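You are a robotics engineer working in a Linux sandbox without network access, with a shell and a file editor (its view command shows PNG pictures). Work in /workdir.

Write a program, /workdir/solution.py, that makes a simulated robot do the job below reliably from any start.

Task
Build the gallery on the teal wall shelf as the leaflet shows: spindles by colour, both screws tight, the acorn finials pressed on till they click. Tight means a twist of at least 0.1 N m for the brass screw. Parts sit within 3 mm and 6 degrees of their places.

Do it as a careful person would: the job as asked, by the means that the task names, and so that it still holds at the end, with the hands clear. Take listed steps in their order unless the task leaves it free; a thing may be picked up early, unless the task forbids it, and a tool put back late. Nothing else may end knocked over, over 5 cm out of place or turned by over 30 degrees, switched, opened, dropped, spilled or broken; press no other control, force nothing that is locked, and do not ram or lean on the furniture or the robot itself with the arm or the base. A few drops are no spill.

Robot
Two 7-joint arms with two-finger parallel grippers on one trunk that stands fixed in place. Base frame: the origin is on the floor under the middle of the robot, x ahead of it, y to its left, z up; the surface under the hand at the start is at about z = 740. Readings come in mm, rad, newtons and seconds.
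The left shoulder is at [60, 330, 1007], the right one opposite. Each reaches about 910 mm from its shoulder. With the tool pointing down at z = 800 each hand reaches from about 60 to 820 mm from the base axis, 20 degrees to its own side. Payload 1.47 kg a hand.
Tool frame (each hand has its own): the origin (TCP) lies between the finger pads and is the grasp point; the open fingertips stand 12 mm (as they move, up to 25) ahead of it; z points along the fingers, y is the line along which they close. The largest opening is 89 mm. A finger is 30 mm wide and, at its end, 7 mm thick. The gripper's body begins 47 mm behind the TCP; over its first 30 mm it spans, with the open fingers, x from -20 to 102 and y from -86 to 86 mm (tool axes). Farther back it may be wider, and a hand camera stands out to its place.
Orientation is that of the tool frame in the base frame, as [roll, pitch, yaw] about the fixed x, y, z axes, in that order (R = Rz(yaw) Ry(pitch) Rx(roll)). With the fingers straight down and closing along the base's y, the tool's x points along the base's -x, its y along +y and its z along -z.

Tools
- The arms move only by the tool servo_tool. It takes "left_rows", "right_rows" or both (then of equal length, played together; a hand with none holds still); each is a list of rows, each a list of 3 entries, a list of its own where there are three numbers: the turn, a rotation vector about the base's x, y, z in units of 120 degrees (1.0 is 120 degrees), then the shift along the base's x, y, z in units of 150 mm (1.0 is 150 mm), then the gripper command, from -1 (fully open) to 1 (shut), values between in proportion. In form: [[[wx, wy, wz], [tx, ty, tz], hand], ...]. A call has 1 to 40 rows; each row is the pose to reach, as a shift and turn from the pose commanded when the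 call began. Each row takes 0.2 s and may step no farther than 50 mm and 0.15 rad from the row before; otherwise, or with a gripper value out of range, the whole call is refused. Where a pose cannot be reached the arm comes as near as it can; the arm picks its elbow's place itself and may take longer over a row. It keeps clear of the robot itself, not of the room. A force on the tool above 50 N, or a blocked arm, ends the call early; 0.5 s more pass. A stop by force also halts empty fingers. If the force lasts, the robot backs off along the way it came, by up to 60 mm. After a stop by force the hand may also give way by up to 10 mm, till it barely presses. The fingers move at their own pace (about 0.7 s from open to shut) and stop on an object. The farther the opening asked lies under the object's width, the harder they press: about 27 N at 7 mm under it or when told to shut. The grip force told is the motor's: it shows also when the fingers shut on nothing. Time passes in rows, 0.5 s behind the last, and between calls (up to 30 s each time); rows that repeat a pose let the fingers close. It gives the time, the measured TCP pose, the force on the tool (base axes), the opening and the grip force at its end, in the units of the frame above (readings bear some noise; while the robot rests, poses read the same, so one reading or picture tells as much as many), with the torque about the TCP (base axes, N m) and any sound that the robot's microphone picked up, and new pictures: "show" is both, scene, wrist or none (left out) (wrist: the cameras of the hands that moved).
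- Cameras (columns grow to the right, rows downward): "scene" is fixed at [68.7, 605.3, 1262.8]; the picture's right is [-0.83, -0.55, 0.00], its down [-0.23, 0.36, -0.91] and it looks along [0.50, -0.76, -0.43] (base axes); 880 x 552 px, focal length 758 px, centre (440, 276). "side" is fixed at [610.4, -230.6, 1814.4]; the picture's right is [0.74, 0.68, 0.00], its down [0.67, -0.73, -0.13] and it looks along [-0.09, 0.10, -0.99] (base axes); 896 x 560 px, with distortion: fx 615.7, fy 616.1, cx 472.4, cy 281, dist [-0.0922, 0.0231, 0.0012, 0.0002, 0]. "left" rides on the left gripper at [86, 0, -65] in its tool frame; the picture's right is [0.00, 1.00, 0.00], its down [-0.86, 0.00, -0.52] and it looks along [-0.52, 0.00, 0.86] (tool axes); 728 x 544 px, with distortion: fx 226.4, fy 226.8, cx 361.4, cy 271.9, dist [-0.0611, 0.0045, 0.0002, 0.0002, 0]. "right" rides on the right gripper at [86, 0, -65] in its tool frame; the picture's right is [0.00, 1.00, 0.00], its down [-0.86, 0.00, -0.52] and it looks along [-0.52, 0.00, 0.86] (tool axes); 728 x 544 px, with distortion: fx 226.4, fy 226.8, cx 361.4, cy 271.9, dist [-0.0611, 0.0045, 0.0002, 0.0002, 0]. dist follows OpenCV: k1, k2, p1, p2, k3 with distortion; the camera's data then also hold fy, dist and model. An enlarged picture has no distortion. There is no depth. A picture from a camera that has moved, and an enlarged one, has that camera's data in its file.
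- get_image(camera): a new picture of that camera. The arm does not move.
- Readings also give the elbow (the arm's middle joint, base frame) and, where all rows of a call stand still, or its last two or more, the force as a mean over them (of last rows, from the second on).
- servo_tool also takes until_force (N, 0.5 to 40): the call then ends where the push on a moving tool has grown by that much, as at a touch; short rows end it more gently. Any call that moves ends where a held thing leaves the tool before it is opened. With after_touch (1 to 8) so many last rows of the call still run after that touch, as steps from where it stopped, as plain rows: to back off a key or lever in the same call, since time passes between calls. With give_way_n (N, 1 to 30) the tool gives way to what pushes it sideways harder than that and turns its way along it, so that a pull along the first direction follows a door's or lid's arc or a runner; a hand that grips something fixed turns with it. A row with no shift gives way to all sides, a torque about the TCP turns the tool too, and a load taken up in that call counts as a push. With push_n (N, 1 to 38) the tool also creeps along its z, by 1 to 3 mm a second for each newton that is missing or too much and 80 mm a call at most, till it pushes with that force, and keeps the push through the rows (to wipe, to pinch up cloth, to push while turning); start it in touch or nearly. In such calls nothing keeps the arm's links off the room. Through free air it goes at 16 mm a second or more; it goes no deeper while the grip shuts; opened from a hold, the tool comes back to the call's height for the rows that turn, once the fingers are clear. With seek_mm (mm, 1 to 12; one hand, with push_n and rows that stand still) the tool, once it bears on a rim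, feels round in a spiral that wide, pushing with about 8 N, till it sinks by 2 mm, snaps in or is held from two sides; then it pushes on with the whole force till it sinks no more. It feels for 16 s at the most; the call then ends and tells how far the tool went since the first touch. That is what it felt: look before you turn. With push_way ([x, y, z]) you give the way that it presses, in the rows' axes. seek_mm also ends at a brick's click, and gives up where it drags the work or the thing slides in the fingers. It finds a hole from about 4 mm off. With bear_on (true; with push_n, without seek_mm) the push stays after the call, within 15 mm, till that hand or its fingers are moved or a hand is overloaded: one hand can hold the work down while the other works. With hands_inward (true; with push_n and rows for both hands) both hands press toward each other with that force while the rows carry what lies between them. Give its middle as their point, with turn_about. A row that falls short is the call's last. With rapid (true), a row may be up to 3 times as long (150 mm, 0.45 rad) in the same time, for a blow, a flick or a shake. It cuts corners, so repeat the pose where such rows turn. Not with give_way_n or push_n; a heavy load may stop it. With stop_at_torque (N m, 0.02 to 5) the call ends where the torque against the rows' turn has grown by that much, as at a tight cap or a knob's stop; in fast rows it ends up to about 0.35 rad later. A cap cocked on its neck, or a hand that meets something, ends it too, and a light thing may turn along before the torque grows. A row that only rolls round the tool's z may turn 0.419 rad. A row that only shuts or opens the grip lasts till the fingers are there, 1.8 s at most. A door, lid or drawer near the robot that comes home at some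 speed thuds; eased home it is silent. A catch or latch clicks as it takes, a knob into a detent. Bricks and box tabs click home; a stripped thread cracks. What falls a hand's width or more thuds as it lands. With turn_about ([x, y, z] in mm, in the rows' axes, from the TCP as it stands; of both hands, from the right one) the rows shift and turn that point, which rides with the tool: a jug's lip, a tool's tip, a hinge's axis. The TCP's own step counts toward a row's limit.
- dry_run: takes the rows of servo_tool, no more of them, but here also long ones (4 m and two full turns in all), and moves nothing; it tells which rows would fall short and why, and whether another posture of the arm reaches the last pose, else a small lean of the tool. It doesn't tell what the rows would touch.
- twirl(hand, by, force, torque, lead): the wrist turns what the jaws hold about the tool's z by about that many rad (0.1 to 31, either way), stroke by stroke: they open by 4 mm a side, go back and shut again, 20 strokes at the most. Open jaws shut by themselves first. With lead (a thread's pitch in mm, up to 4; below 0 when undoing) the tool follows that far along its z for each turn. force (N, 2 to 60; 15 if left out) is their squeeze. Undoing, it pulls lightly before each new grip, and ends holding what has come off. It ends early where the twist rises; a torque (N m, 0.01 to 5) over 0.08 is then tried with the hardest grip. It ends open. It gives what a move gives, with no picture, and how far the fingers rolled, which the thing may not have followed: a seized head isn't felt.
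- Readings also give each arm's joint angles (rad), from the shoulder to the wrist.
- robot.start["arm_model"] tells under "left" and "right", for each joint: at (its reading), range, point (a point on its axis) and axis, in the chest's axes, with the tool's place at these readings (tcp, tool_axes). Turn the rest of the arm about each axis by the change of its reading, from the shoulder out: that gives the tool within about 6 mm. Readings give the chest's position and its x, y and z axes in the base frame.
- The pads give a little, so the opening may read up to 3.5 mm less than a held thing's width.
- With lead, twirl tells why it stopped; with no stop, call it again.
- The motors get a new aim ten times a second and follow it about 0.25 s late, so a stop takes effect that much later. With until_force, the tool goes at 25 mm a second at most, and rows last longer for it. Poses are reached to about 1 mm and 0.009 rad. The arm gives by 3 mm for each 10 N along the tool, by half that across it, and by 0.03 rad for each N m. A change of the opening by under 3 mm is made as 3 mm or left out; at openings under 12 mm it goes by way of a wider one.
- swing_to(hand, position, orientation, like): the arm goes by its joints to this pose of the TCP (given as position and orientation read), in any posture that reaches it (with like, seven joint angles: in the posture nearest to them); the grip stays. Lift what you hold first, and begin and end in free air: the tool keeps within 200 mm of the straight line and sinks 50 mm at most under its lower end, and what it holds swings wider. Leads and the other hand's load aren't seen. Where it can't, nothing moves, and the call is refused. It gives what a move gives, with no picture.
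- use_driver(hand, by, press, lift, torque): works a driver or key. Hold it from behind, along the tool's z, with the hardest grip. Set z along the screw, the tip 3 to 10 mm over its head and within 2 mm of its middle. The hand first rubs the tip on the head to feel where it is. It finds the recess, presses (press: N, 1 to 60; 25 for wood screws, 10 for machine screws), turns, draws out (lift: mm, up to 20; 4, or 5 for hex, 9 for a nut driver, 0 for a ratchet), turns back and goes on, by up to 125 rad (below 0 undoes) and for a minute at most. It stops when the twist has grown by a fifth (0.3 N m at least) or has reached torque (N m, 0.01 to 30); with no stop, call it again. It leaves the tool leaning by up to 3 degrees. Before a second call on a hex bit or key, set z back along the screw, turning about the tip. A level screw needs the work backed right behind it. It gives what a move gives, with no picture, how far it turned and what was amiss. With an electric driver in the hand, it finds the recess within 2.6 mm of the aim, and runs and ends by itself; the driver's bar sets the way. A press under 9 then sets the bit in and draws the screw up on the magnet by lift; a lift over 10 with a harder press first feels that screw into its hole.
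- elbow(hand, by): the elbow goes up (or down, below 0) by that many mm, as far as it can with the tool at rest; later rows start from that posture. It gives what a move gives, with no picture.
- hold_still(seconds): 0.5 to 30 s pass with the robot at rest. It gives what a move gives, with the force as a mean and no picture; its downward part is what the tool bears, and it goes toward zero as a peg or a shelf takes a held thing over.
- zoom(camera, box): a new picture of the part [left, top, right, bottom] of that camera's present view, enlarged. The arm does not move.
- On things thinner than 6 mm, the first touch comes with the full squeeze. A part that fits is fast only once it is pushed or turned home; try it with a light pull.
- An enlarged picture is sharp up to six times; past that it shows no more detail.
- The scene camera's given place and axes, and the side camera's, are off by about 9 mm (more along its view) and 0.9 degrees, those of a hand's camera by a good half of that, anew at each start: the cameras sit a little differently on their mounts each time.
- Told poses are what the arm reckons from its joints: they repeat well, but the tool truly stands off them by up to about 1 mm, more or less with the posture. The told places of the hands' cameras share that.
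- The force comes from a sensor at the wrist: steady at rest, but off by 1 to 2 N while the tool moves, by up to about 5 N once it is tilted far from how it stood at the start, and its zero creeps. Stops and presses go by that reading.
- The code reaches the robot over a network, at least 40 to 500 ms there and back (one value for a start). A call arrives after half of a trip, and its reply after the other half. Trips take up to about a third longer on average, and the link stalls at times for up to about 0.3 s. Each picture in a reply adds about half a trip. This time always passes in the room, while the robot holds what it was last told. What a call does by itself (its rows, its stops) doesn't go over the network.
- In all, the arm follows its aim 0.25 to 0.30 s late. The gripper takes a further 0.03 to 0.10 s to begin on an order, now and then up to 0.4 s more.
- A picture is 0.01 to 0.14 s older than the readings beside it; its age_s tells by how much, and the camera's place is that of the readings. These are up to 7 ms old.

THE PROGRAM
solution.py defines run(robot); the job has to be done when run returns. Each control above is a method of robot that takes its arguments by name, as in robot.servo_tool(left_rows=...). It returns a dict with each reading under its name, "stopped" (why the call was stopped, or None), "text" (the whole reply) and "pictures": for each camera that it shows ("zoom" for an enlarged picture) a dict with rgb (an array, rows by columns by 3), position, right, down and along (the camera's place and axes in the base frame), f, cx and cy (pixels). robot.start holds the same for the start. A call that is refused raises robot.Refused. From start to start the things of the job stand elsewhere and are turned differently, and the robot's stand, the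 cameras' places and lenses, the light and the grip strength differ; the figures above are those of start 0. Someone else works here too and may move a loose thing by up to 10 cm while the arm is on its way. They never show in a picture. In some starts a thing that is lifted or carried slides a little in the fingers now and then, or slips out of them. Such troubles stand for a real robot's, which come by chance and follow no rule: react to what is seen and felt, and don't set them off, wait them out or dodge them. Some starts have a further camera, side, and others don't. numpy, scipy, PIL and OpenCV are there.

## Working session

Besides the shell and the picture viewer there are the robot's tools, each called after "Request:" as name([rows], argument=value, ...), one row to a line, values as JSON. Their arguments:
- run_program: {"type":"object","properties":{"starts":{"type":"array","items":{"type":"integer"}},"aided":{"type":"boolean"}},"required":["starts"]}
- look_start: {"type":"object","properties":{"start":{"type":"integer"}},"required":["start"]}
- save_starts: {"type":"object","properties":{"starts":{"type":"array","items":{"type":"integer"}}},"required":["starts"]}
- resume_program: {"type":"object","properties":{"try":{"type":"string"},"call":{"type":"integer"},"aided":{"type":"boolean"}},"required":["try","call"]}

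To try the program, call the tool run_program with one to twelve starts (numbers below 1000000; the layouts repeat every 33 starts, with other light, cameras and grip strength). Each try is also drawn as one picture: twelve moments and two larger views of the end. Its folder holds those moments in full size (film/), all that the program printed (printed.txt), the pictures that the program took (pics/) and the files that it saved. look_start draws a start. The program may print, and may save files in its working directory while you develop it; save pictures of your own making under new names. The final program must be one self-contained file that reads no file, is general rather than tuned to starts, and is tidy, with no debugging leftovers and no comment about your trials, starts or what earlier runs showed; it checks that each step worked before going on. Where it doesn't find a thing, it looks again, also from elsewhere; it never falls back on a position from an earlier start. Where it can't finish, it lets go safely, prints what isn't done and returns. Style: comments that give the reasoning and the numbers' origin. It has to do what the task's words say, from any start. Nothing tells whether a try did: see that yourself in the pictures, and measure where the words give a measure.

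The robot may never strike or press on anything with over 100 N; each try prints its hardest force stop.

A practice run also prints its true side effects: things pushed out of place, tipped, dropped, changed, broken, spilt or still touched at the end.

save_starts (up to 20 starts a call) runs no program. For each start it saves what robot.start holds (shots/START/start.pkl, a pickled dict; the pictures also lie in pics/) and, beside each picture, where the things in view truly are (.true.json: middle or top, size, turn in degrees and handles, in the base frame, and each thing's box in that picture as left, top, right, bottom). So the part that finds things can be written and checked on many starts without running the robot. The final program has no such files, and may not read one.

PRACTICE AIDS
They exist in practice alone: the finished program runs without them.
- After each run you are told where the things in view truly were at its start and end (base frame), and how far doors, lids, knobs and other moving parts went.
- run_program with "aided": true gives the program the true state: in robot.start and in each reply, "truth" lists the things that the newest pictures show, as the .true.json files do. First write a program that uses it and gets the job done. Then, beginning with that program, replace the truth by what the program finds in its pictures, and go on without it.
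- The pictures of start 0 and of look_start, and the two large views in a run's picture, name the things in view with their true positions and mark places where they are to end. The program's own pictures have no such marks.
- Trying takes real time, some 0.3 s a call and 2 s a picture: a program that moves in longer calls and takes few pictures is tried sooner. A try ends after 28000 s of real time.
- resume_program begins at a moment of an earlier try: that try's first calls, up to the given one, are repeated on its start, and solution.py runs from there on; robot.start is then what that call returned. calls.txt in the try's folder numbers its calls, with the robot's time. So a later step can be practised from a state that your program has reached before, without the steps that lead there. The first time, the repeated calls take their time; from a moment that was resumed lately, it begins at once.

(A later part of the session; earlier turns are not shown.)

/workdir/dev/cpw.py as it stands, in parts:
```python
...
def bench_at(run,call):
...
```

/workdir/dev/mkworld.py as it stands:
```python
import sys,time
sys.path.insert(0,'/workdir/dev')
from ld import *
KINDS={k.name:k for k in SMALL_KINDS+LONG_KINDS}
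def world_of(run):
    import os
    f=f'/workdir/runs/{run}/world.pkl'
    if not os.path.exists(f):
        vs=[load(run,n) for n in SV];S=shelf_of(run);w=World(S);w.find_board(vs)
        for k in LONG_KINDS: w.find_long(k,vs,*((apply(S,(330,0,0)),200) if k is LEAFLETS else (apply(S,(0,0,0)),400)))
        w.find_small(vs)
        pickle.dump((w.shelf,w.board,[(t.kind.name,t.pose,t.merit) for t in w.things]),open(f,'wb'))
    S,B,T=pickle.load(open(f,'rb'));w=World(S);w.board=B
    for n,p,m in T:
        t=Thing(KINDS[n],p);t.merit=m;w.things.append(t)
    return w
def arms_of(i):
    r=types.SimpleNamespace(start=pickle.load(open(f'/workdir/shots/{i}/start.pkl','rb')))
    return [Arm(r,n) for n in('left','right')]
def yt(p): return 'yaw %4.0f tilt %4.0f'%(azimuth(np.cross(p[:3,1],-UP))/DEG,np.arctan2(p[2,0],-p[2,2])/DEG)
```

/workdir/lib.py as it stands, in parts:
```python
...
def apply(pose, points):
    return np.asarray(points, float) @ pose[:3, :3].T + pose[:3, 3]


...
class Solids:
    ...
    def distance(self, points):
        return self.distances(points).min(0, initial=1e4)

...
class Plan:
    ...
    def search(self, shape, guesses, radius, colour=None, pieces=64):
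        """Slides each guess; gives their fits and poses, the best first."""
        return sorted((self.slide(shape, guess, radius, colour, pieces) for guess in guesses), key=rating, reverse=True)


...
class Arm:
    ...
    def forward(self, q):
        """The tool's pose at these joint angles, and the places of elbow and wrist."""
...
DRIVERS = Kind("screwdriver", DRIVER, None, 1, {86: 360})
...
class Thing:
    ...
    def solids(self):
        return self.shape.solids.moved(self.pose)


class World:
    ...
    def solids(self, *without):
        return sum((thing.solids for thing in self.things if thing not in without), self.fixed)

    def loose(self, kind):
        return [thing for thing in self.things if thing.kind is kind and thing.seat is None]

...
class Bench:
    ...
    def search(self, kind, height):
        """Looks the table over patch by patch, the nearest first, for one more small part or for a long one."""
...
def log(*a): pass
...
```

```bash
cd /workdir; cat src/d_arm.py
```

```text
# ---------------------------------------------------------------------------------------------
# The arms
# ---------------------------------------------------------------------------------------------

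# The links with all joints at 0 and the joints' ranges, from robot.start["arm_model"].
UPPER_ARM, FOREARM, WRIST = np.array([[52.5, 0, 293.0], [-77.5, 0, 342.5], [-76.0, 0, 246.8]])
JOINT_LOW = np.array([-3.054, -2.024, -3.054, -0.052, -3.054, -1.658, -3.054])
JOINT_HIGH = np.array([3.054, 2.059, 3.054, 3.159, 3.054, 3.106, 3.054])
STRETCHED = np.arctan2(52.5, 293.0) + np.arctan2(77.5, 342.5)  # the elbow joint with the arm straight
FULL_OPENING = 88.8
TRUNK = box((-200, 130), (-270, 270), (0, 1100))
LEVER = 400.0  # a shift by this much weighs like a turn by one radian


class Mount:
    """One hand's calibration: its camera's error, the arm's against the other arm, and the colour gains."""

    def __init__(self, gains):
        self.correction, self.offset, self.gains = np.eye(4), np.zeros(3), gains


_hand_points = {}


def hand_points(opening):
    """Points all over the hand (tool frame), and the gap that each is to keep from other things.

    The finger plates must work right down on a surface, so they are modelled closely, round corners
    and all; the rest is known less well and keeps more room.
    """
    key = round(opening)
    if key not in _hand_points:
        plates, links = finger_solids(opening)
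        fine = plates.skin(4.1)
        corner = np.array([FINGER_HALF_WIDTH, finger_tip(opening)]) - FINGER_CORNER
        beyond = np.stack([np.abs(fine[:, 0]), fine[:, 2]], 1) - corner
        sharp = (beyond > 0).all(1)
        fine[sharp, 0] -= 0.3 * FINGER_CORNER * np.sign(fine[sharp, 0])
        fine[sharp, 2] -= 0.3 * FINGER_CORNER
        groups = [(fine, 0.0), (links.skin(8), 2.0), (HAND_BODY.skin(14), 5.0)]
        _hand_points[key] = (np.concatenate([g for g, _ in groups]),
                             np.concatenate([np.full(len(g), gap) for g, gap in groups]))
    return _hand_points[key]


def hand_room(pose, opening, solids):
    """How much room the hand has at this pose, beyond the gaps it should keep."""
    points, gaps = hand_points(opening)
    near = solids.near(apply(pose, (20, 0, -90)), 190)
    return float((near.distance(apply(pose, points)) - gaps).min())


class Arm:
    """One arm: its kinematics, its moves and its camera. Poses are in the frame common to both arms."""

    def __init__(self, robot, name):
        self.robot, self.name = robot, name
        self.side = 1 if name == "left" else -1
        self.shoulder = np.array(robot.start["arm_model"][name]["point"][0]) + robot.start["chest position"]
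        self.lens = robot.start["pictures"][name]
        self.mount = Mount(white_balance(self.lens["rgb"]))
        self.reading = self.reply = robot.start
        self.aim = self.told_pose  # the pose last commanded, from which servo rows count
        self.grip = FULL_OPENING  # the opening last commanded
        self.load = np.zeros((0, 3))  # points of what the hand holds, in the tool frame
        self.camera = inverse(self.told_pose) @ camera_pose(self.lens)
        self.clicks = 0  # how many have been heard during this arm's moves
        self.tried, self.snags = [], []  # the tool's poses in the errand under way, and in those that went wrong

    # ----- readings

    def value(self, what):
        return np.array(self.reading[f"{self.name}_{what}"], float)

    @property
    def told_pose(self):
        return frame(Rotation.from_euler("xyz", self.value("orientation")).as_matrix(), self.value("position"))

    @property
    def pose(self):
        return shifted(self.told_pose, self.mount.offset)

    @property
    def joints(self):
        return self.value("joint angles")

    @property
    def opening(self):
        return float(self.value("gripper_width"))

    # ----- kinematics

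    def forward(self, q):
        """The tool's pose at these joint angles, and the places of elbow and wrist."""
        s = -self.side
        upper = rz(s * q[0]) @ ry(q[1]) @ rz(s * q[2])
        fore = upper @ ry(q[3])
        last = fore @ rz(s * q[4]) @ ry(q[5])
        elbow = self.shoulder + self.mount.offset + upper @ UPPER_ARM
        wrist = elbow + fore @ FOREARM
        return frame(last @ rz(s * q[6] + np.pi), wrist + last @ WRIST), elbow, wrist

    def jacobian(self, q):
        """The tool's pose, and for each joint (columns) the tool's shift in levers and its turn."""
        pose, elbow, wrist = self.forward(q)
        links = itertools.accumulate((ry(a) if i % 2 else rz(-self.side * a) for i, a in enumerate(q)), np.matmul)
        axes = np.array([link[:, 1] if i % 2 else -self.side * link[:, 2] for i, link in enumerate(links)])
        points = np.repeat([self.shoulder + self.mount.offset, elbow, wrist, pose[:3, 3]], (3, 1, 2, 1), 0)
        return pose, np.vstack([np.cross(axes, pose[:3, 3] - points).T / LEVER, axes.T])

    def postures(self, pose):
        """Joint angles that reach the pose, in closed form for each of many angles of the last joint."""
        s = -self.side
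        q7 = np.linspace(JOINT_LOW[6], JOINT_HIGH[6], 120)
        last = pose[:3, :3] @ rz(-np.pi - s * q7)
        reach = pose[:3, 3] - last @ WRIST - self.shoulder - self.mount.offset
        a, b = np.linalg.norm(UPPER_ARM), np.linalg.norm(FOREARM)
        bend = ((reach ** 2).sum(1) - a * a - b * b) / (2 * a * b)
        q4 = np.arccos(np.clip(bend, -1, 1)) + STRETCHED
        seen = ry(-q4) @ UPPER_ARM + FOREARM  # shoulder to wrist, in the forearm's frame
        # The forearm lies square to joint 6, at a known angle to the line from shoulder to wrist.
        hinge = last[:, :, 1]
        flat = reach - hinge * (reach * hinge).sum(1, keepdims=True)
        cos = seen[:, 2] / np.linalg.norm(flat, axis=1)
        ok = (np.abs(bend) < 1) & (np.abs(cos) < 1)
        q4, q7, last, reach, seen, hinge, flat, cos = (v[ok] for v in (q4, q7, last, reach, seen, hinge, flat, cos))
        found = []
        for swivel in (1, -1):
            z = unit(flat) * cos[:, None] + swivel * np.cross(hinge, unit(flat)) * np.sqrt(1 - cos ** 2)[:, None]
            x = (reach - seen[:, 2:] * z) / seen[:, :1]
            fore = np.stack([x, np.cross(z, x), z], -1)
            upper, wrist = fore @ ry(-q4), fore.transpose(0, 2, 1) @ last
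            q5, q6 = np.arctan2(-wrist[:, 0, 1], wrist[:, 1, 1]), np.arctan2(-wrist[:, 2, 0], wrist[:, 2, 2])
            for lean in (1, -1):
                q1 = np.arctan2(lean * upper[:, 1, 2], lean * upper[:, 0, 2])
                q2 = lean * np.arccos(np.clip(upper[:, 2, 2], -1, 1))
                q3 = np.arctan2(lean * upper[:, 2, 1], -lean * upper[:, 2, 0])
                found.append(np.stack([s * q1, q2, s * q3, q4, s * q5, q6, q7], 1))
        found = np.concatenate(found)
        return found[((found > JOINT_LOW + 0.06) & (found < JOINT_HIGH - 0.06)).all(1)]

    @staticmethod
    def strain(q):
        """How awkward postures are: elbow swung out or low, arm stretched or folded, joints near their ends."""
        q = np.atleast_2d(q)
        ends = np.maximum(0.35 - np.minimum(q - JOINT_LOW, JOINT_HIGH - q), 0).sum(1)
        return (0.6 * np.abs(q[:, 2]) + 0.25 * np.abs(q[:, 4]) + 0.5 * np.maximum(np.abs(q[:, 0]) - 1.0, 0) + 6 * ends
                + 4 * np.maximum(STRETCHED + 0.5 - q[:, 3], 0) + 0.5 * np.maximum(1.9 - q[:, 3], 0)
                + 3 * np.maximum(-0.5 - q[:, 5], 0))

    def posture(self, pose, near=None, pull=0.15):
        """The easiest posture for the pose and its cost; `pull` is the price of a radian away from `near`."""
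        q = self.postures(pose)
        if not len(q):
            return None, np.inf
        cost = self.strain(q)
        if near is not None:
            cost = cost + pull * np.linalg.norm(q - near, axis=1)
        return q[cost.argmin()], float(cost.min())

    def link_room(self, q, solids):
        """The room about the forearm (55 mm in radius) and the wrist (85); none if the hand's camera is in the way."""
        pose, elbow, wrist = self.forward(q)
        share = np.linspace(0, 1, 9)[:, None]
        forearm = elbow + share * (wrist - elbow)
        points = np.vstack([forearm, wrist + share[::2] * (apply(pose, (0, 0, -230)) - wrist)])
        room = float(min(solids.distance(points).min() - 55, solids.distance(wrist[None])[0] - 85))
        return room if np.linalg.norm(forearm - apply(pose, (94, 0, -79)), axis=1).min() > 75 else min(room, 0)

    # ----- moves

    def call(self, control, **arguments):
        try:
            self.reply = getattr(self.robot, control)(**arguments)
        except self.robot.Refused as refusal:
            raise Refusal(f"{control} was refused: {refusal}") from None
        self.reading = {**self.reading, **self.reply}
        self.clicks += any(sound in str(self.reply.get("heard")) for sound in ("snap", "click"))
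        if len(self.load) and self.opening < 3:  # no part is that thin
            self.load, self.aim = np.zeros((0, 3)), self.told_pose
            raise Trouble(f"a part has slipped out of the {self.name} hand")
        return self.reply

    def servo(self, poses, **options):
        """Leads the tool through the poses, one a row; tells whether something ended the call early."""
        rows = []
        for pose in poses:
            told = shifted(pose, -self.mount.offset)
            rows.append([(turn_between(self.aim, told) / (120 * DEG)).tolist(),
                         ((told[:3, 3] - self.aim[:3, 3]) / 150).tolist(), 1 - 2 * self.grip / FULL_OPENING])
        stopped = self.call("servo_tool", **{f"{self.name}_rows": rows}, **options)["stopped"]
        self.aim = self.told_pose if stopped or "push_n" in options else told
        return bool(stopped)

    @property
    def aimed(self):
        return shifted(self.aim, self.mount.offset)

    def line(self, goal, step=35.0, **options):
        """A straight move with `step` mm a row; tells whether it was ended early."""
        start = self.aimed
        count = np.ceil(max(np.linalg.norm(goal[:3, 3] - start[:3, 3]) / step,
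                            np.linalg.norm(turn_between(start, goal)) / 0.13, 1))
        count = int(min(count, 40))
        return self.servo([blend(start, goal, (i + 1) / count) for i in range(count)], **options)

    def move(self, goal, step=35.0, **options):
        """A straight move that has to arrive."""
        for _ in range(2):
            if self.line(goal, step, **options):
                break
            if np.linalg.norm(self.pose[:3, 3] - goal[:3, 3]) + 100 * np.linalg.norm(turn_between(self.pose, goal)) < 4:
                return
            self.aim = self.told_pose
        raise Trouble(f"the {self.name} hand did not arrive: {self.reply['stopped'] or 'out of reach'}")

    def rise(self, height, step=15.0):
        self.move(shifted(self.aimed, height * UP), step)

    def press(self, force):
        """Bears down with that force for three seconds, and eases off; the arm gives too much to press by distance."""
        for rows, push in ((15, force), (10, 4)):
            self.servo([self.aimed] * rows, push_n=push, push_way=[0, 0, -1])

        self.grip = float(np.clip(opening, 0, FULL_OPENING))
        self.servo([self.aimed])

    def swing(self, q, splits=3):
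        """A move by the joints. The robot turns down some long ones, which then go in halves."""
        told = shifted(self.forward(q)[0], -self.mount.offset)
        try:
            self.call("swing_to", hand=self.name, position=told[:3, 3].tolist(), like=q.tolist(),
                      orientation=Rotation.from_matrix(told[:3, :3]).as_euler("xyz").tolist())
        except Refusal:
            if not splits:
                raise
            self.swing((self.joints + q) / 2, splits - 1)
            return self.swing(q, splits - 1)
        self.aim = self.told_pose if self.reply["stopped"] else told
        if self.reply["stopped"]:
            raise Trouble(f"the {self.name} arm was stopped: {self.reply['stopped']}")

    def go_over(self, pose, q, solids, **options):
        """Travels to a pose that lies a little above the one for which posture q was planned."""
        q = self.posture(pose, q, pull=2)[0]
        if q is None:
            raise Trouble(f"the {self.name} hand cannot get there")
        self.travel(pose, q, solids, **options)

    def room(self, pose, solids):
        """The room of the hand and of its load at this pose."""
        opening, solids = self.opening if len(self.load) else self.grip, solids + TRUNK
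        return min(hand_room(pose, opening, solids), float(solids.distance(apply(pose, self.load)).min(initial=1e4)))

    def line_is_clear(self, start, goal, solids, margin):
        """Whether a straight move keeps the margin, or at least the room that its tighter end has."""
        count = int(max(np.linalg.norm(goal[:3, 3] - start[:3, 3]) / 12,
                        np.linalg.norm(turn_between(start, goal)) / 0.1)) + 2
        rooms = [self.room(blend(start, goal, share), solids) for share in np.linspace(0, 1, count)]
        return min(rooms) >= min(margin, rooms[0] - 0.5, rooms[-1] - 0.5)

    def trace(self, start, goal, q):
        """The postures along a straight move from posture q, or None if the arm cannot make it.

        The robot leads the tool with the least motion of the joints, and so does this.
        """
        count = int(max(np.linalg.norm(goal[:3, 3] - start[:3, 3]) / 30,
                        np.linalg.norm(turn_between(start, goal)) / 0.15)) + 2
        path = [q]
        for share in np.linspace(0, 1, count)[1:]:
            target = blend(start, goal, share)
            for _ in range(8):
                pose, jacobian = self.jacobian(q)
                error = np.r_[(target[:3, 3] - pose[:3, 3]) / LEVER, turn_between(pose, target)]
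                if np.linalg.norm(error) < 0.002:
                    break
                q = q + jacobian.T @ np.linalg.solve(jacobian @ jacobian.T + 3e-4 * np.eye(6), error)
                q = np.clip(q, JOINT_LOW + 0.04, JOINT_HIGH - 0.04)
            else:
                return None
            if np.abs(q - path[-1]).max() > 0.7:  # too near a singular posture
                return None
            path.append(q)
        return path

    def follow(self, start, goal, q):
        path = self.trace(start, goal, q)
        return None if path is None else path[-1]

    def raised(self, pose, q, level):
        """The pose lifted to that level or as near as a straight move gets, drawn in as far as reach demands."""
        inward = unit((self.shoulder - pose[:3, 3]) * (1, 1, 0))
        for lift, draw in itertools.product(np.arange(level - pose[2, 3], 0, -30), (0, 20, 45, 80)):
            high = shifted(pose, lift * UP + draw * inward)
            q_high = self.follow(pose, high, q)
            if q_high is not None and (q_high[3] > min(STRETCHED + 0.25, q[3]) or draw == 80):
                return high, q_high
        return pose, q

    def swings(self, q_start, q_end):
        """Postures along a joint move, so close that swing_to's own limits leave each leg as it is."""
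        path = np.array([self.forward(q)[0][:3, 3] for q in np.linspace(q_start, q_end, 9)])
        bulge = np.linalg.norm(path - np.linspace(path[0], path[-1], 9), axis=1).max()
        if bulge < 120 and path[:, 2].min() > min(path[0, 2], path[-1, 2]) - 30:
            return [q_end]
        middle = (q_start + q_end) / 2
        return self.swings(q_start, middle) + self.swings(middle, q_end)

    def detours(self, q_start, q_end):
        """Easy postures high over the way between two others, the least roundabout first."""
        a, b = (self.forward(q)[0][:3, 3] for q in (q_start, q_end))
        found = []
        for share, yaw in itertools.product((0, 0.5, 1), np.arange(8) * 45 * DEG):
            place = np.r_[(0.7 * (a + share * (b - a)) + 0.3 * (self.shoulder + 350 * EX))[:2], 1020]
            found.append(self.posture(frame(tool_axes(yaw), place), (q_start + q_end) / 2, pull=0.5)[0])
        return sorted((q for q in found if q is not None),
                      key=lambda q: np.linalg.norm(q - q_start) + np.linalg.norm(q - q_end))

    def travel(self, goal, q_goal, solids, margin=14.0, insist=False):
        """Goes to a pose in free air by the lowest way: up, across in a line or by the joints, and down.

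        A line may end in another posture than the one given, if that is about as easy and as clear, and none insists.
        """
        def line_serves(a, b, q, q_wanted):
            path = self.trace(a, b, q)
            if path is None or np.abs(np.diff(path, axis=0)).max() > 0.4:
                return False
            easy = (not insist and self.strain(path[-1])[0] < self.strain(q_wanted)[0] + 0.5
                    and self.link_room(path[-1], solids) > min(self.link_room(q_wanted, solids) - 10, 50))
            return ((easy or np.abs(path[-1] - q_wanted).max() < 0.25)
                    and all(self.link_room(q, solids) > 0 for q in path[1:])
                    and self.line_is_clear(a, b, solids, margin))

        def swing_serves(a, b):
            return all(self.room(self.forward(q)[0], solids) > margin and self.link_room(q, solids) > 0
                       for q in np.linspace(a, b, int(np.abs(b - a).max() / 0.05) + 3))

        def ways():
            """Each way's high start and high end, and the postures to swing through between them."""
            ends = []
            for level in min(start[2, 3], goal[2, 3]) + np.array([0, 25, 50, 80, 110, 150, 200, 260]):
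                (up, q_up), (over, q_over) = self.raised(start, q_start, level), self.raised(goal, q_goal, level)
                if (min(self.room(up, solids), self.room(over, solids)) >= margin
                        and self.line_is_clear(start, up, solids, 4) and self.line_is_clear(over, goal, solids, 4)):
                    ends.append((up, q_up, over, q_over))
                    if line_serves(up, over, q_up, q_over):
                        yield up, over, []
                    if swing_serves(q_up, q_over):
                        yield up, over, self.swings(q_up, q_over)
            for up, q_up, over, q_over in ends[::-2]:
                for via in self.detours(q_up, q_over):
                    if swing_serves(q_up, via) and swing_serves(via, q_over):
                        yield up, over, self.swings(q_up, via) + self.swings(via, q_over)
            raise Trouble(f"no free way for the {self.name} hand")

        start, q_start = self.aimed, self.joints
        if np.linalg.norm(goal[:3, 3] - start[:3, 3]) < 200 and line_serves(start, goal, q_start, q_goal):
            return self.move(goal)
        up, over, postures = next(ways())
        if up is not start:
            self.move(up)
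        for q in postures:
            self.swing(q)
        if not postures:
            self.move(over)
        if over is not goal:
            self.move(goal)

    # ----- the camera

    def eye_pose(self, pose):
        return pose @ self.camera @ self.mount.correction

    def look(self, points):
        """An enlarged picture that takes in these points, as far as the camera's field allows.

        The camera's place is reckoned from the tool's, which is read once the arm has settled. The
        place told with the picture has an offset of its own, which would not turn with the hand.
        """
        self.call("hold_still", seconds=0.5)
        local = apply(inverse(self.eye_pose(self.pose)), points)
        flat = np.clip(local[:, :2] / np.maximum(local[:, 2:], 1), -1.8, 1.8)
        square = (flat ** 2).sum(1, keepdims=True)
        k1, k2 = self.lens["dist"][:2] if self.lens.get("dist") is not None else (0, 0)
        pixels = flat * (1 + k1 * square + k2 * square ** 2) * self.lens["f"] + (self.lens["cx"], self.lens["cy"])
        size = np.array(self.lens["rgb"].shape[1::-1], float)
        low, high = np.clip(pixels.min(0), 0, size), np.clip(pixels.max(0), 0, size)
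        half = size / 2 * np.clip(1.1 * ((high - low) / size).max(), 1 / 6, 1)  # six times is the last sharp step
        middle = np.clip((low + high) / 2, half, size - half)
        reply = self.call("zoom", camera=self.name, box=np.r_[middle - half, middle + half].tolist())
        return View(reply["pictures"]["zoom"], self)

    def look_at(self, centre, radius):
        return self.look(centre + radius * np.vstack([self.eye_pose(self.pose)[:3, :2].T * s for s in (1, -1)]))

    def lookout(self, eye, target, solids, yaws=np.arange(24) * 15 * DEG, near=None):
        """The easiest pose, and posture, that has the camera at `eye` and the target clear of the fingers."""
        options = []
        for yaw, off_axis in itertools.product(yaws, (12 * DEG, 0.0, 24 * DEG)):
            # The fingers come into the picture 10 degrees below its middle, so the target goes above that.
            along = unit(target - eye)
            right = unit(np.cross(along, -(rz(yaw) @ EX)) * -1)
            camera = frame(np.stack([right, np.cross(along, right), along], 1) @ turn(-off_axis * EX), eye)
            pose = camera @ inverse(self.camera @ self.mount.correction)
            q, cost = self.posture(pose, self.joints if near is None else near, pull=0.35)
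            if q is not None:
                options.append((cost + 2 * abs(off_axis - 12 * DEG), pose, q))
        for _, pose, q in sorted(options, key=rating):
            if self.room(pose, solids) > 15 and self.link_room(q, solids) > 0:
                return pose, q
        return None, None

    def look_from_above(self, target, height, solids, **options):
        """Brings the camera over the target, or as nearly so as the arm can."""
        inward = unit((self.shoulder - target) * (1, 1, 0))
        for lean, rise in itertools.product((0, 0.15, 0.3, 0.5), (1, 1.3)):
            pose, q = self.lookout(target + rise * height * (UP + lean * inward), target, solids, **options)
            if pose is not None:
                return self.travel(pose, q, solids)
        raise Trouble(f"the {self.name} camera cannot get over that place")

    def park(self, solids):
        """Out to its own side, clear of the other arm and of the work."""
        pose = frame(tool_axes(self.side * 60 * DEG), self.shoulder + (230, self.side * 290, 20))
        if np.linalg.norm(self.pose[:3, 3] - pose[:3, 3]) > 30:
            self.travel(pose, self.posture(pose)[0], solids)
```

```bash
cd /workdir; cat dev/cpw.py; grep -n "^\[70[6-9] \|^\[71[0-9] " runs/029_start80/log.txt | cut -c1-330 | grep -v view | head -20; ls runs/029_start80/ runs/029_start80/*.pkl | head -40
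```

```text
from mkworld import *
import __main__
def bench_at(run,call):
    d=pickle.load(open(f'/workdir/runs/{run}/cp{call:04d}.pkl','rb'));i=int(run.split('start')[1])
    import os
    arms=arms_of(i if os.path.exists(f'/workdir/shots/{i}') else 0)
    for a,v in zip(arms,d['arms']):
        a.mount=Mount(v[2]);a.mount.correction,a.mount.offset=v[:2];a.aim,a.grip,a.lens,a.camera,a.shoulder=v[3:]
    w=World(d['shelf']);w.board=d['board'];steps=leaflet_steps(w.shelf);seats=[s for st in steps for s in st]
    for n,p,m,sa,si in d['things']:
        t=Thing(KINDS[n],p);t.merit,t.set_aside=m,sa;w.things.append(t)
        if si is not None: t.seat=seats[si];t.seat.thing=t
    for s,x in zip(seats,d['extra']): s.fast,s.pose,s.entry,s.checked=x
    return w,arms,steps
851:[706 1340.5]    r servo_tool 3  p [ 600.8   50.9 1051.1] yaw 36 tilt 75 w 31.9 23.9 F [2.8 1.  2.7] T [-0.31  0.49  0.11] q [-0.72  1.08  1.6   2.04 -2.5   0.64  1.53]  
852:[706 1340.5] TWIST 0.04966513162453449 
853:[706 1340.5] swing 1.6 18 40 [ 0.68  0.22 -0.01  1.99 -2.33  0.49  2.49]
854:[707 1344.0]    r servo_tool 5  p [ 600.7   50.9 1201. ] yaw 36 tilt 75 w 31.7 23.6 F [2.2 1.3 2.9] T [-0.34  0.48  0.01] q [-0.76  0.88  1.77  1.86 -1.99  0.58  1.21]  
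855:[708 1346.0]    r swing_to   p [ 583.7  114.1 1018.8] yaw 33 tilt 58 w 31.7 23.9 F [1.7 0.7 2.5] T [-0.2   0.47  0.01] q [-0.11  0.45  0.92  1.84 -1.79  0.41  1.45]  
856:[709 1348.0]    r swing_to   p [ 598.6   54.3 1200.8] yaw 18 tilt 74 w 31.7 23.4 F [2.1 0.  2.7] T [-0.12  0.54  0.08] q [ 0.48  0.04  0.14  1.82 -1.59  0.3   1.67]  
857:[710 1349.8]    r servo_tool 5  p [ 598.7   54.6 1057.4] yaw 18 tilt 75 w 31.7 23.3 F [ 2.4 -0.2  2.9] T [-0.12  0.59  0.12] q [ 0.49  0.17  0.18  1.96 -2.21  0.45  2.32]  
858:[711 1350.8]    r servo_tool 1  p [ 603.    39.8 1057. ] yaw 18 tilt 74 w 31.7 24.4 F [ 2.2 -0.3  2.6] T [-0.1   0.54  0.13] q [ 0.47  0.15  0.17  1.97 -2.25  0.42  2.36]  
860:[714 1353.9]    r servo_tool 1  p [ 586.3   66.3 1056.8] yaw 18 tilt 74 w 31.7 23.4 F [ 2.  -0.1  3.1] T [-0.13  0.58  0.09] q [ 0.51  0.16  0.2   1.98 -2.17  0.48  2.29]  
862:[716 1355.2] driver 0.70 0.56 [-146.12   -0.5    64.49] [-12.25   0.  ]
863:[716 1355.2] head 0.9393535004417339 [ 1.59  0.08 -0.01]
864:[716 1355.2] CROSS 40.89718986438271 
865:[716 1355.2] swing 2.3 44 40 [-0.65  0.84  1.37  1.92 -2.52  0.28  1.72]
866:[717 1358.3]    r servo_tool 2  p [ 586.1   65.8 1106.5] yaw 18 tilt 75 w 31.7 23.3 F [ 2.3 -0.4  2.1] T [-0.09  0.46  0.14] q [ 0.5   0.1   0.19  1.93 -2.02  0.4   2.13]  
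867:[718 1360.2]    r swing_to   p [ 589.4   80.9 1026.4] yaw 32 tilt 63 w 31.7 23.3 F [1.9 1.1 2.5] T [-0.26  0.46  0.01] q [-0.09  0.33  0.76  1.88 -2.08  0.24  1.85]  
868:[719 1362.0]    r swing_to   p [ 601.5   50.  1107.7] yaw 44 tilt 70 w 31.7 23.7 F [2.4 1.2 2.3] T [-0.35  0.4   0.08] q [-0.67  0.59  1.34  1.83 -2.12  0.09  1.54]  
runs/029_start80/cp0075.pkl
runs/029_start80/cp0101.pkl
runs/029_start80/cp0130.pkl
runs/029_start80/cp0141.pkl
runs/029_start80/cp0165.pkl
runs/029_start80/cp0189.pkl
runs/029_start80/cp0198.pkl
runs/029_start80/cp0224.pkl
runs/029_start80/cp0250.pkl
runs/029_start80/cp0278.pkl
runs/029_start80/cp0305.pkl
runs/029_start80/cp0332.pkl
runs/029_start80/cp0359.pkl
runs/029_start80/cp0388.pkl
runs/029_start80/cp0414.pkl
runs/029_start80/cp0427.pkl
runs/029_start80/cp0453.pkl
runs/029_start80/cp0482.pkl
runs/029_start80/cp0510.pkl
runs/029_start80/cp0569.pkl
runs/029_start80/cp0629.pkl
runs/029_start80/cp0857.pkl
runs/029_start80/cp0881.pkl
runs/029_start80/cp0910.pkl
runs/029_start80/v000.pkl
runs/029_start80/v001.pkl
runs/029_start80/v002.pkl
runs/029_start80/v003.pkl
runs/029_start80/v004.pkl
runs/029_start80/v005.pkl
runs/029_start80/v006.pkl
runs/029_start80/v007.pkl
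runs/029_start80/v008.pkl
runs/029_start80/v009.pkl
runs/029_start80/v010.pkl
runs/029_start80/v011.pkl
runs/029_start80/v012.pkl
runs/029_start80/v013.pkl
runs/029_start80/v014.pkl
runs/029_start80/v015.pkl
```

```bash
cd /workdir/dev; cat > t_sw.py <<'E'
from cpw import *
w,arms,steps=bench_at('029_start80',629)
arm=arms[1]
S=w.solids(w.loose(DRIVERS)[0])
# driver held: tip (-149.4,-0.5,52.7), axis toward grip
tip=np.array([-149.37,-0.5,52.68])
print(w.shelf[:3,3])
for name,qs in (('708',[[-0.76,0.88,1.77,1.86,-1.99,0.58,1.21],[-0.11,0.45,0.92,1.84,-1.79,0.41,1.45],[0.48,0.04,0.14,1.82,-1.59,0.3,1.67]]),('718',[[0.5,0.1,0.19,1.93,-2.02,0.4,2.13],[-0.09,0.33,0.76,1.88,-2.08,0.24,1.85],[-0.67,0.59,1.34,1.83,-2.12,0.09,1.54]])):
    qs=np.array(qs)
    for a,b in zip(qs,qs[1:]):
        for q in np.linspace(a,b,8):
            p=arm.forward(q)[0]
            t=apply(p,tip); g=apply(p,np.array([0,0,12.]))
            pts=np.linspace(t,g,30)
            print(name,np.round(p[:3,3]),np.round(t),'%.0f'%S.distance(pts).min())
E
python3 t_sw.py
```

```text
[607.9  -77.54 769.31]
708 [ 604.   48. 1201.] [ 614.   55. 1043.] 184
708 [ 598.   77. 1153.] [599.  74. 994.] 136
708 [ 591.   98. 1110.] [585.  86. 952.] 98
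708 [ 585.  111. 1075.] [574.  91. 918.] 69
708 [ 581.  118. 1048.] [567.  91. 892.] 50
708 [ 579.  121. 1029.] [563.  89. 875.] 40
708 [ 579.  120. 1019.] [563.  85. 866.] 36
708 [ 582.  118. 1018.] [566.  80. 865.] 32
708 [ 582.  118. 1018.] [566.  80. 865.] 32
708 [ 586.  112. 1027.] [573.  75. 873.] 29
708 [ 591.  105. 1042.] [580.  70. 888.] 36
708 [ 595.   98. 1064.] [588.  67. 909.] 53
708 [ 599.   89. 1093.] [595.  64. 936.] 77
708 [ 601.   80. 1125.] [602.  62. 968.] 109
708 [ 601.   68. 1162.] [ 607.   60. 1004.] 145
708 [ 600.   54. 1201.] [ 610.   57. 1043.] 184
718 [ 584.   69. 1108.] [595.  73. 950.] 92
718 [ 586.   72. 1090.] [593.  69. 932.] 73
718 [ 587.   75. 1073.] [591.  66. 915.] 57
718 [ 588.   77. 1058.] [588.  64. 900.] 44
718 [ 589.   78. 1046.] [586.  62. 888.] 33
718 [ 589.   79. 1036.] [583.  60. 879.] 26
718 [ 590.   79. 1029.] [581.  58. 872.] 22
718 [ 590.   78. 1026.] [580.  57. 869.] 21
718 [ 590.   78. 1026.] [580.  57. 869.] 21
718 [ 591.   79. 1025.] [579.  58. 868.] 21
718 [ 591.   78. 1028.] [579.  58. 871.] 23
718 [ 592.   76. 1035.] [580.  58. 878.] 28
718 [ 594.   72. 1047.] [583.  58. 889.] 36
718 [ 597.   67. 1062.] [587.  57. 905.] 48
718 [ 599.   60. 1083.] [594.  54. 924.] 66
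718 [ 602.   49. 1107.] [601.  49. 948.] 89
```

```bash
cd /workdir/dev; cat > t_st.py <<'E'
import re,glob,sys
for run in sorted(glob.glob('/workdir/runs/%s'%sys.argv[1])):
    L=open(run+'/log.txt').read().split('\n')
    out=[]
    for i,l in enumerate(L):
        if '] touch ' in l: out.append('\n   touch %s:'%re.search(r'touch \[([^\]]*)\]',l).group(1).split()[2]); z0=float(re.search(r' p \[([^\]]*)\]',L[i-1]).group(1).split()[2])
        if '] stroke' in l:
            a,b=L[i-2],L[i-1]
            Ta,Tb=[float(re.search(r' T \[([^\]]*)\]',s).group(1).split()[2]) for s in (a,b)]
            z=float(re.search(r' p \[([^\]]*)\]',L[i-3]).group(1).split()[2])
            out.append('%.2f%s(%.1f)'%(Ta-Tb,'L' if 'left the tool' in a else '',z-z0))
        if '] TWIST' in l: out.append('TW%.2f'%float(l.split('TWIST')[1].split()[0]))
    print(run[-11:],' '.join(out))
E
python3 t_st.py '029_start*'; python3 t_st.py '027_start*'
```

```text
029_start32 
   touch 0.21: 0.01(1.1) 0.01(0.7) 0.02(1.0) 0.00(0.2) 0.04(0.4) 0.02(0.5) 0.00(0.3) 0.00(0.9) 0.01(1.2) 0.10(0.7) 0.06(0.8) 0.13(0.7) 
   touch 0.1: 0.01(1.0) 0.01(0.8) 0.01(0.8) 0.00(0.9) -0.01(0.9) 0.01(1.2) 0.01(1.3) 0.02(0.5) 0.01(0.6) 0.07(0.7) 0.02(0.6) 0.12(0.9) TW0.27 TW0.32
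029_start54 
   touch 0.15: 0.00(1.0) 0.01(1.8) 0.00(1.3) 0.01(1.3) 0.00(1.5) 0.01(2.1) 0.01(1.7) 0.00(1.7) 0.00(1.8) 0.04(1.4) 
   touch 0.16: 0.05(1.0) 0.06(1.0) 0.06(1.2) -0.01L(1.3) -0.01L(1.6) 0.04(0.7) 0.06(1.1) 0.07(0.5) 0.07(0.7) 0.07(0.9) 0.05(0.7) 0.06(0.5) 
   touch -0.18: 0.00(1.0) 0.00(1.2) 0.00(1.0) 0.00(2.1) 0.01(1.8) 0.00(1.7) 0.01(1.9) 0.01(1.5) 0.00(2.1) 0.00L(1.9) 0.05(0.8) 0.07(0.6) TW0.30 TW0.28
029_start57 
029_start59 
   touch -0.: 0.01(0.9) 0.01(1.0) 0.00(0.9) 0.00(1.1) 0.04(0.8) 0.00(1.0) 0.03(0.4) 0.00(1.3) 0.01(1.3) 0.01(0.9) 0.04(0.6) 0.02(0.5) 
   touch 0.07: -0.01(0.9) 0.01(1.5) 0.00(0.9) 0.00(0.5) 0.01(0.8) 0.01(1.1) 0.00(1.0) 0.00(1.0) 0.00(0.6) 0.04(1.0) 0.04(1.1) 0.04(1.2) TW0.19 TW0.19
029_start60 
029_start66 
   touch 0.33: 0.01(0.7) 0.01(1.0) 0.00(0.9) 0.17(0.6) 0.01(0.9) 0.08(0.4) 0.00(0.7) 0.01(0.6) 0.02(0.8) 0.01(1.0) 0.00(0.7) 0.00(1.1) 
   touch 0.24: 0.00(1.2) 0.00(0.8) 0.00(1.0) 0.02(0.7) 0.01(0.8) 0.00(1.0) 0.01(1.0) 0.01(1.2) 0.00(0.9) 0.03(0.8) -0.01L(1.7) 0.03(0.6) TW0.29 TW-0.00 TW0.02 TW-0.06 TW-0.00 TW0.10 TW0.30
029_start75 
   touch 0.17: 0.00(0.9) -0.01(0.4) 0.02(1.0) 0.00(0.7) 0.01(0.6) 0.00(1.1) 0.02(0.6) 0.00(0.9) 0.02(0.8) 0.05(1.2) 0.03(0.3) 0.01(0.9) 
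   touch -0.2: 0.00(1.0) 0.00(1.4) 0.01(1.0) -0.01(0.5) 0.00(1.3) 0.02(0.7) 0.00(1.1) 0.01(1.4) 0.00(0.9) 0.03(1.0) 0.02(1.2) 0.02(1.0) TW0.29 TW0.19
029_start77 
   touch 0.08: 0.00(0.6) 0.00(1.3) 0.04(0.6) 0.01(0.9) 0.00(1.0) 0.00(0.7) 0.00(0.9) 0.00(0.4) 0.01(0.5) 0.06(0.6) 0.05(0.6) 0.06(0.6) 
   touch 0.41: 0.00(0.9) 0.01(0.6) 0.00(0.5) 0.01(1.0) 0.01(0.6) 0.01(0.4) 0.01(0.2) 0.00(0.8) 0.01(1.2) 0.05(0.7) 0.06(0.4) 0.03(0.4) TW0.23 TW0.24
029_start78 
   touch 0.24: 0.05(0.6) 0.04(0.8) 0.01(1.2) 0.04(0.7) 0.06(0.8) 0.11(0.5) 0.02(1.0) 0.03(0.9) 0.01(0.9) 0.07(0.7) 0.05(0.5) 0.04(1.1) 
   touch 0.44: 0.01(0.8) 0.01(0.5) 0.01(0.8) 0.02(0.5) 0.01(0.6) 0.00(0.5) 0.00(0.9) 0.01(1.1) 0.01(0.7) 0.06(0.6) 0.09(0.4) 0.07(0.8) TW0.25 TW0.23
029_start80 
   touch 0.24: 0.00(0.5) 0.01(0.7) 0.01(0.7) 0.01(1.0) 0.01(1.0) 0.00(1.1) 0.01(0.8) 0.01(0.8) 0.02(0.6) 0.07(0.5) 0.00L(1.2) 0.07(0.3) 
   touch 0.18: 0.01(0.7) 0.02(1.1) 0.01(1.0) 0.01(0.8) 0.01(1.1) 0.02(0.7) 0.03(1.5) 0.01(0.8) 0.00(1.0) 0.00(0.9) 0.02(1.3) 0.01(0.6) TW0.31 TW0.05 TW0.05 TW-0.02 TW-0.02 TW0.06 TW0.16
029_start81 
   touch 0.14: 0.01(1.0) 0.02(0.8) 0.01(1.2) 0.00(0.8) 0.00(0.9) 0.04(0.8) 0.01(0.8) 0.01(1.0) 0.00(1.2) 0.06(1.3) 0.07(1.0) 0.06(0.9) 
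   touch 0.46: -0.01(0.8) 0.01(0.9) 0.01(1.1) 0.00(1.1) 0.02(0.7) 0.02(0.6) 0.02(0.7) 0.00(1.0) 0.00(0.7) -0.03(0.7) 0.03(0.3) 0.07(0.8) TW-0.04 TW0.30 TW0.33
029_start82 
   touch 0.25: 0.01(1.2) 0.00(1.0) 0.00(0.7) 0.01(1.1) 0.05(0.4) 0.01(0.8) 0.01(1.4) 0.01(0.8) 0.01(0.8) 0.07(0.7) 0.08(1.0) 0.06(0.6) 
   touch 0.17: 0.01(0.8) 0.01(0.9) 0.01(0.8) 0.01(0.7) 0.01(1.0) 0.04(0.5) 0.01(0.4) 0.00(0.8) 0.02(0.3) 0.06(0.2) 0.08(0.3) 0.01(0.1) TW0.26 TW0.08 TW-0.07 TW0.03 TW0.00 TW0.20
027_start20 
   touch 0.12: 0.02(0.4) 0.03(0.5) 0.02(0.5) 0.02(0.5) 0.06(0.3) 0.07(0.5) 0.00(0.8) 0.01(1.0) 0.02(0.5) 0.10(0.0) 0.11(0.1) 0.11(0.1) 
   touch 0.42: 0.01(0.9) 0.00(0.5) 0.01(0.9) -0.01(0.6) 0.01(0.7) 0.00(0.4) 0.01(0.7) -0.01(0.9) -0.01(1.1) 0.01L(1.1) TW0.31 TW0.17
027_start21 
027_start22 
   touch -0.05: 0.00(1.1) 0.01(0.8) 0.00(0.4) 0.03(0.4) 0.02(1.0) 0.02(0.8) 0.00(0.7) 0.01(0.9) 0.00(0.4) 0.05(0.3) 0.05(0.3) 0.00(0.3) 
   touch 0.58: 0.00(0.6) 0.02(0.9) 0.01(0.9) 0.01(0.7) 0.01(0.4) 0.02(0.3) 0.01(1.0) 0.01(0.8) 0.02(0.7) 0.07(0.1) 0.06(0.3) 0.01(0.6) TW0.33 TW0.17
027_start23 
   touch 0.39: 0.01(1.1) 0.01(0.2) 0.00(1.0) 0.01(0.8) 0.01(1.2) 0.01(0.7) 0.01(1.0) 0.01(0.5) 0.01(0.7) 0.02(0.8) 0.00(0.7) 0.02(0.7) 
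   touch 0.03: 0.01(1.1) 0.01(0.9) 0.01(1.1) 0.01(1.0) 0.01(0.9) 0.01(0.8) 0.01(1.3) -0.01(1.0) 0.02(0.9) -0.01(0.8) 0.03(0.8) 0.04(1.0) TW0.17 TW0.31
027_start24 
027_start25 
   touch 0.41: 0.01(1.1) 0.00(0.6) 0.00(0.6) 0.00(1.0) 0.00(1.0) 0.01(0.8) 0.01(1.3) 0.02(1.0) 0.01(1.2) 0.08(0.5) 0.07(0.8) 0.07(1.1) 
   touch 0.3: -0.01(0.8) 0.01(0.8) 0.01(0.4) 0.01(0.2) 0.00(0.5) 0.05(0.4) 0.01(0.5) 0.01(0.9) 0.01(1.0) 0.07(0.6) 0.05(0.7) 0.10(0.9) TW0.01 TW-0.02 TW0.17 TW0.27
027_start26 
027_start27 
027_start28 
   touch 0.14: 0.04(0.3) -0.01(1.2) 0.01(0.5) 0.01(1.0) 0.01(1.1) 0.04(0.8) -0.01(1.5) 0.00(1.2) -0.01(1.0) 0.00(0.6) 0.00(0.7) 0.01(0.3) 
   touch 0.01: 0.01(1.5) 0.00(1.5) 0.01(1.5) 0.00(1.3) 0.02(1.3) 0.00(1.4) 0.02(1.2) 0.04(0.9) 0.01(1.4) 0.00(0.7) 0.01(0.6) 0.01(1.3) TW0.18 TW0.24
027_start29 
   touch 0.04: 0.01(0.6) 0.01(1.2) 0.01(1.1) -0.01(0.8) 0.01(1.2) 0.07(0.3) 0.00(0.9) 0.00(0.8) 0.00(0.9) 0.06(0.7) 0.03(1.0) 0.00L(1.3) 
   touch 0.25: 0.03(0.1) 0.03(0.1) 0.02(0.0) 0.03(0.2) 0.04(0.3) 0.06(0.1) 0.02(0.6) 0.02(0.4) 0.01(0.2) 0.03(0.1) 0.05(0.1) 0.05(0.4) TW0.18 TW0.24
027_start30 
   touch 0.18: 0.01(0.9) 0.01(1.0) 0.01(0.5) 0.00(1.1) 0.00(0.9) 0.00(1.0) 0.03(0.8) 0.01(0.8) 0.01(0.9) 0.06(1.2) 0.08(0.9) 0.07(0.9) 
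   touch 0.1: 0.00(1.1) 0.00(0.6) 0.01(1.2) 0.00(1.4) 0.00(1.0) 0.05(0.6) 0.00(0.5) 0.01(1.2) 0.00(1.1) 0.02(0.8) 0.08(0.9) 0.01(0.8) TW0.29 TW0.25
027_start31 
   touch 0.77: 0.00(1.2) -0.01(0.8) 0.00(0.5) 0.01(1.2) 0.01(0.9) 0.00(1.2) 0.00(1.4) 0.00(1.7) 0.01(1.5) 0.08(1.2) 0.07(0.9) 0.00L(1.6) 
   touch 0.33: 0.00(0.7) 0.02(0.6) 0.01(1.1) 0.00(1.2) 0.01(1.4) 0.01(1.0) 0.01(0.5) 0.01(0.3) 0.00(1.0) 0.05(0.9) 0.01(0.7) 0.00(1.2) TW0.34 TW0.07 TW0.03 TW0.04 TW0.08 TW0.08 TW0.02 TW0.04 TW0.09 TW0.08 TW0.14 TW0.09 TW0.10 TW0.03 TW0.12 TW0.08 TW0.09 TW0.31
```

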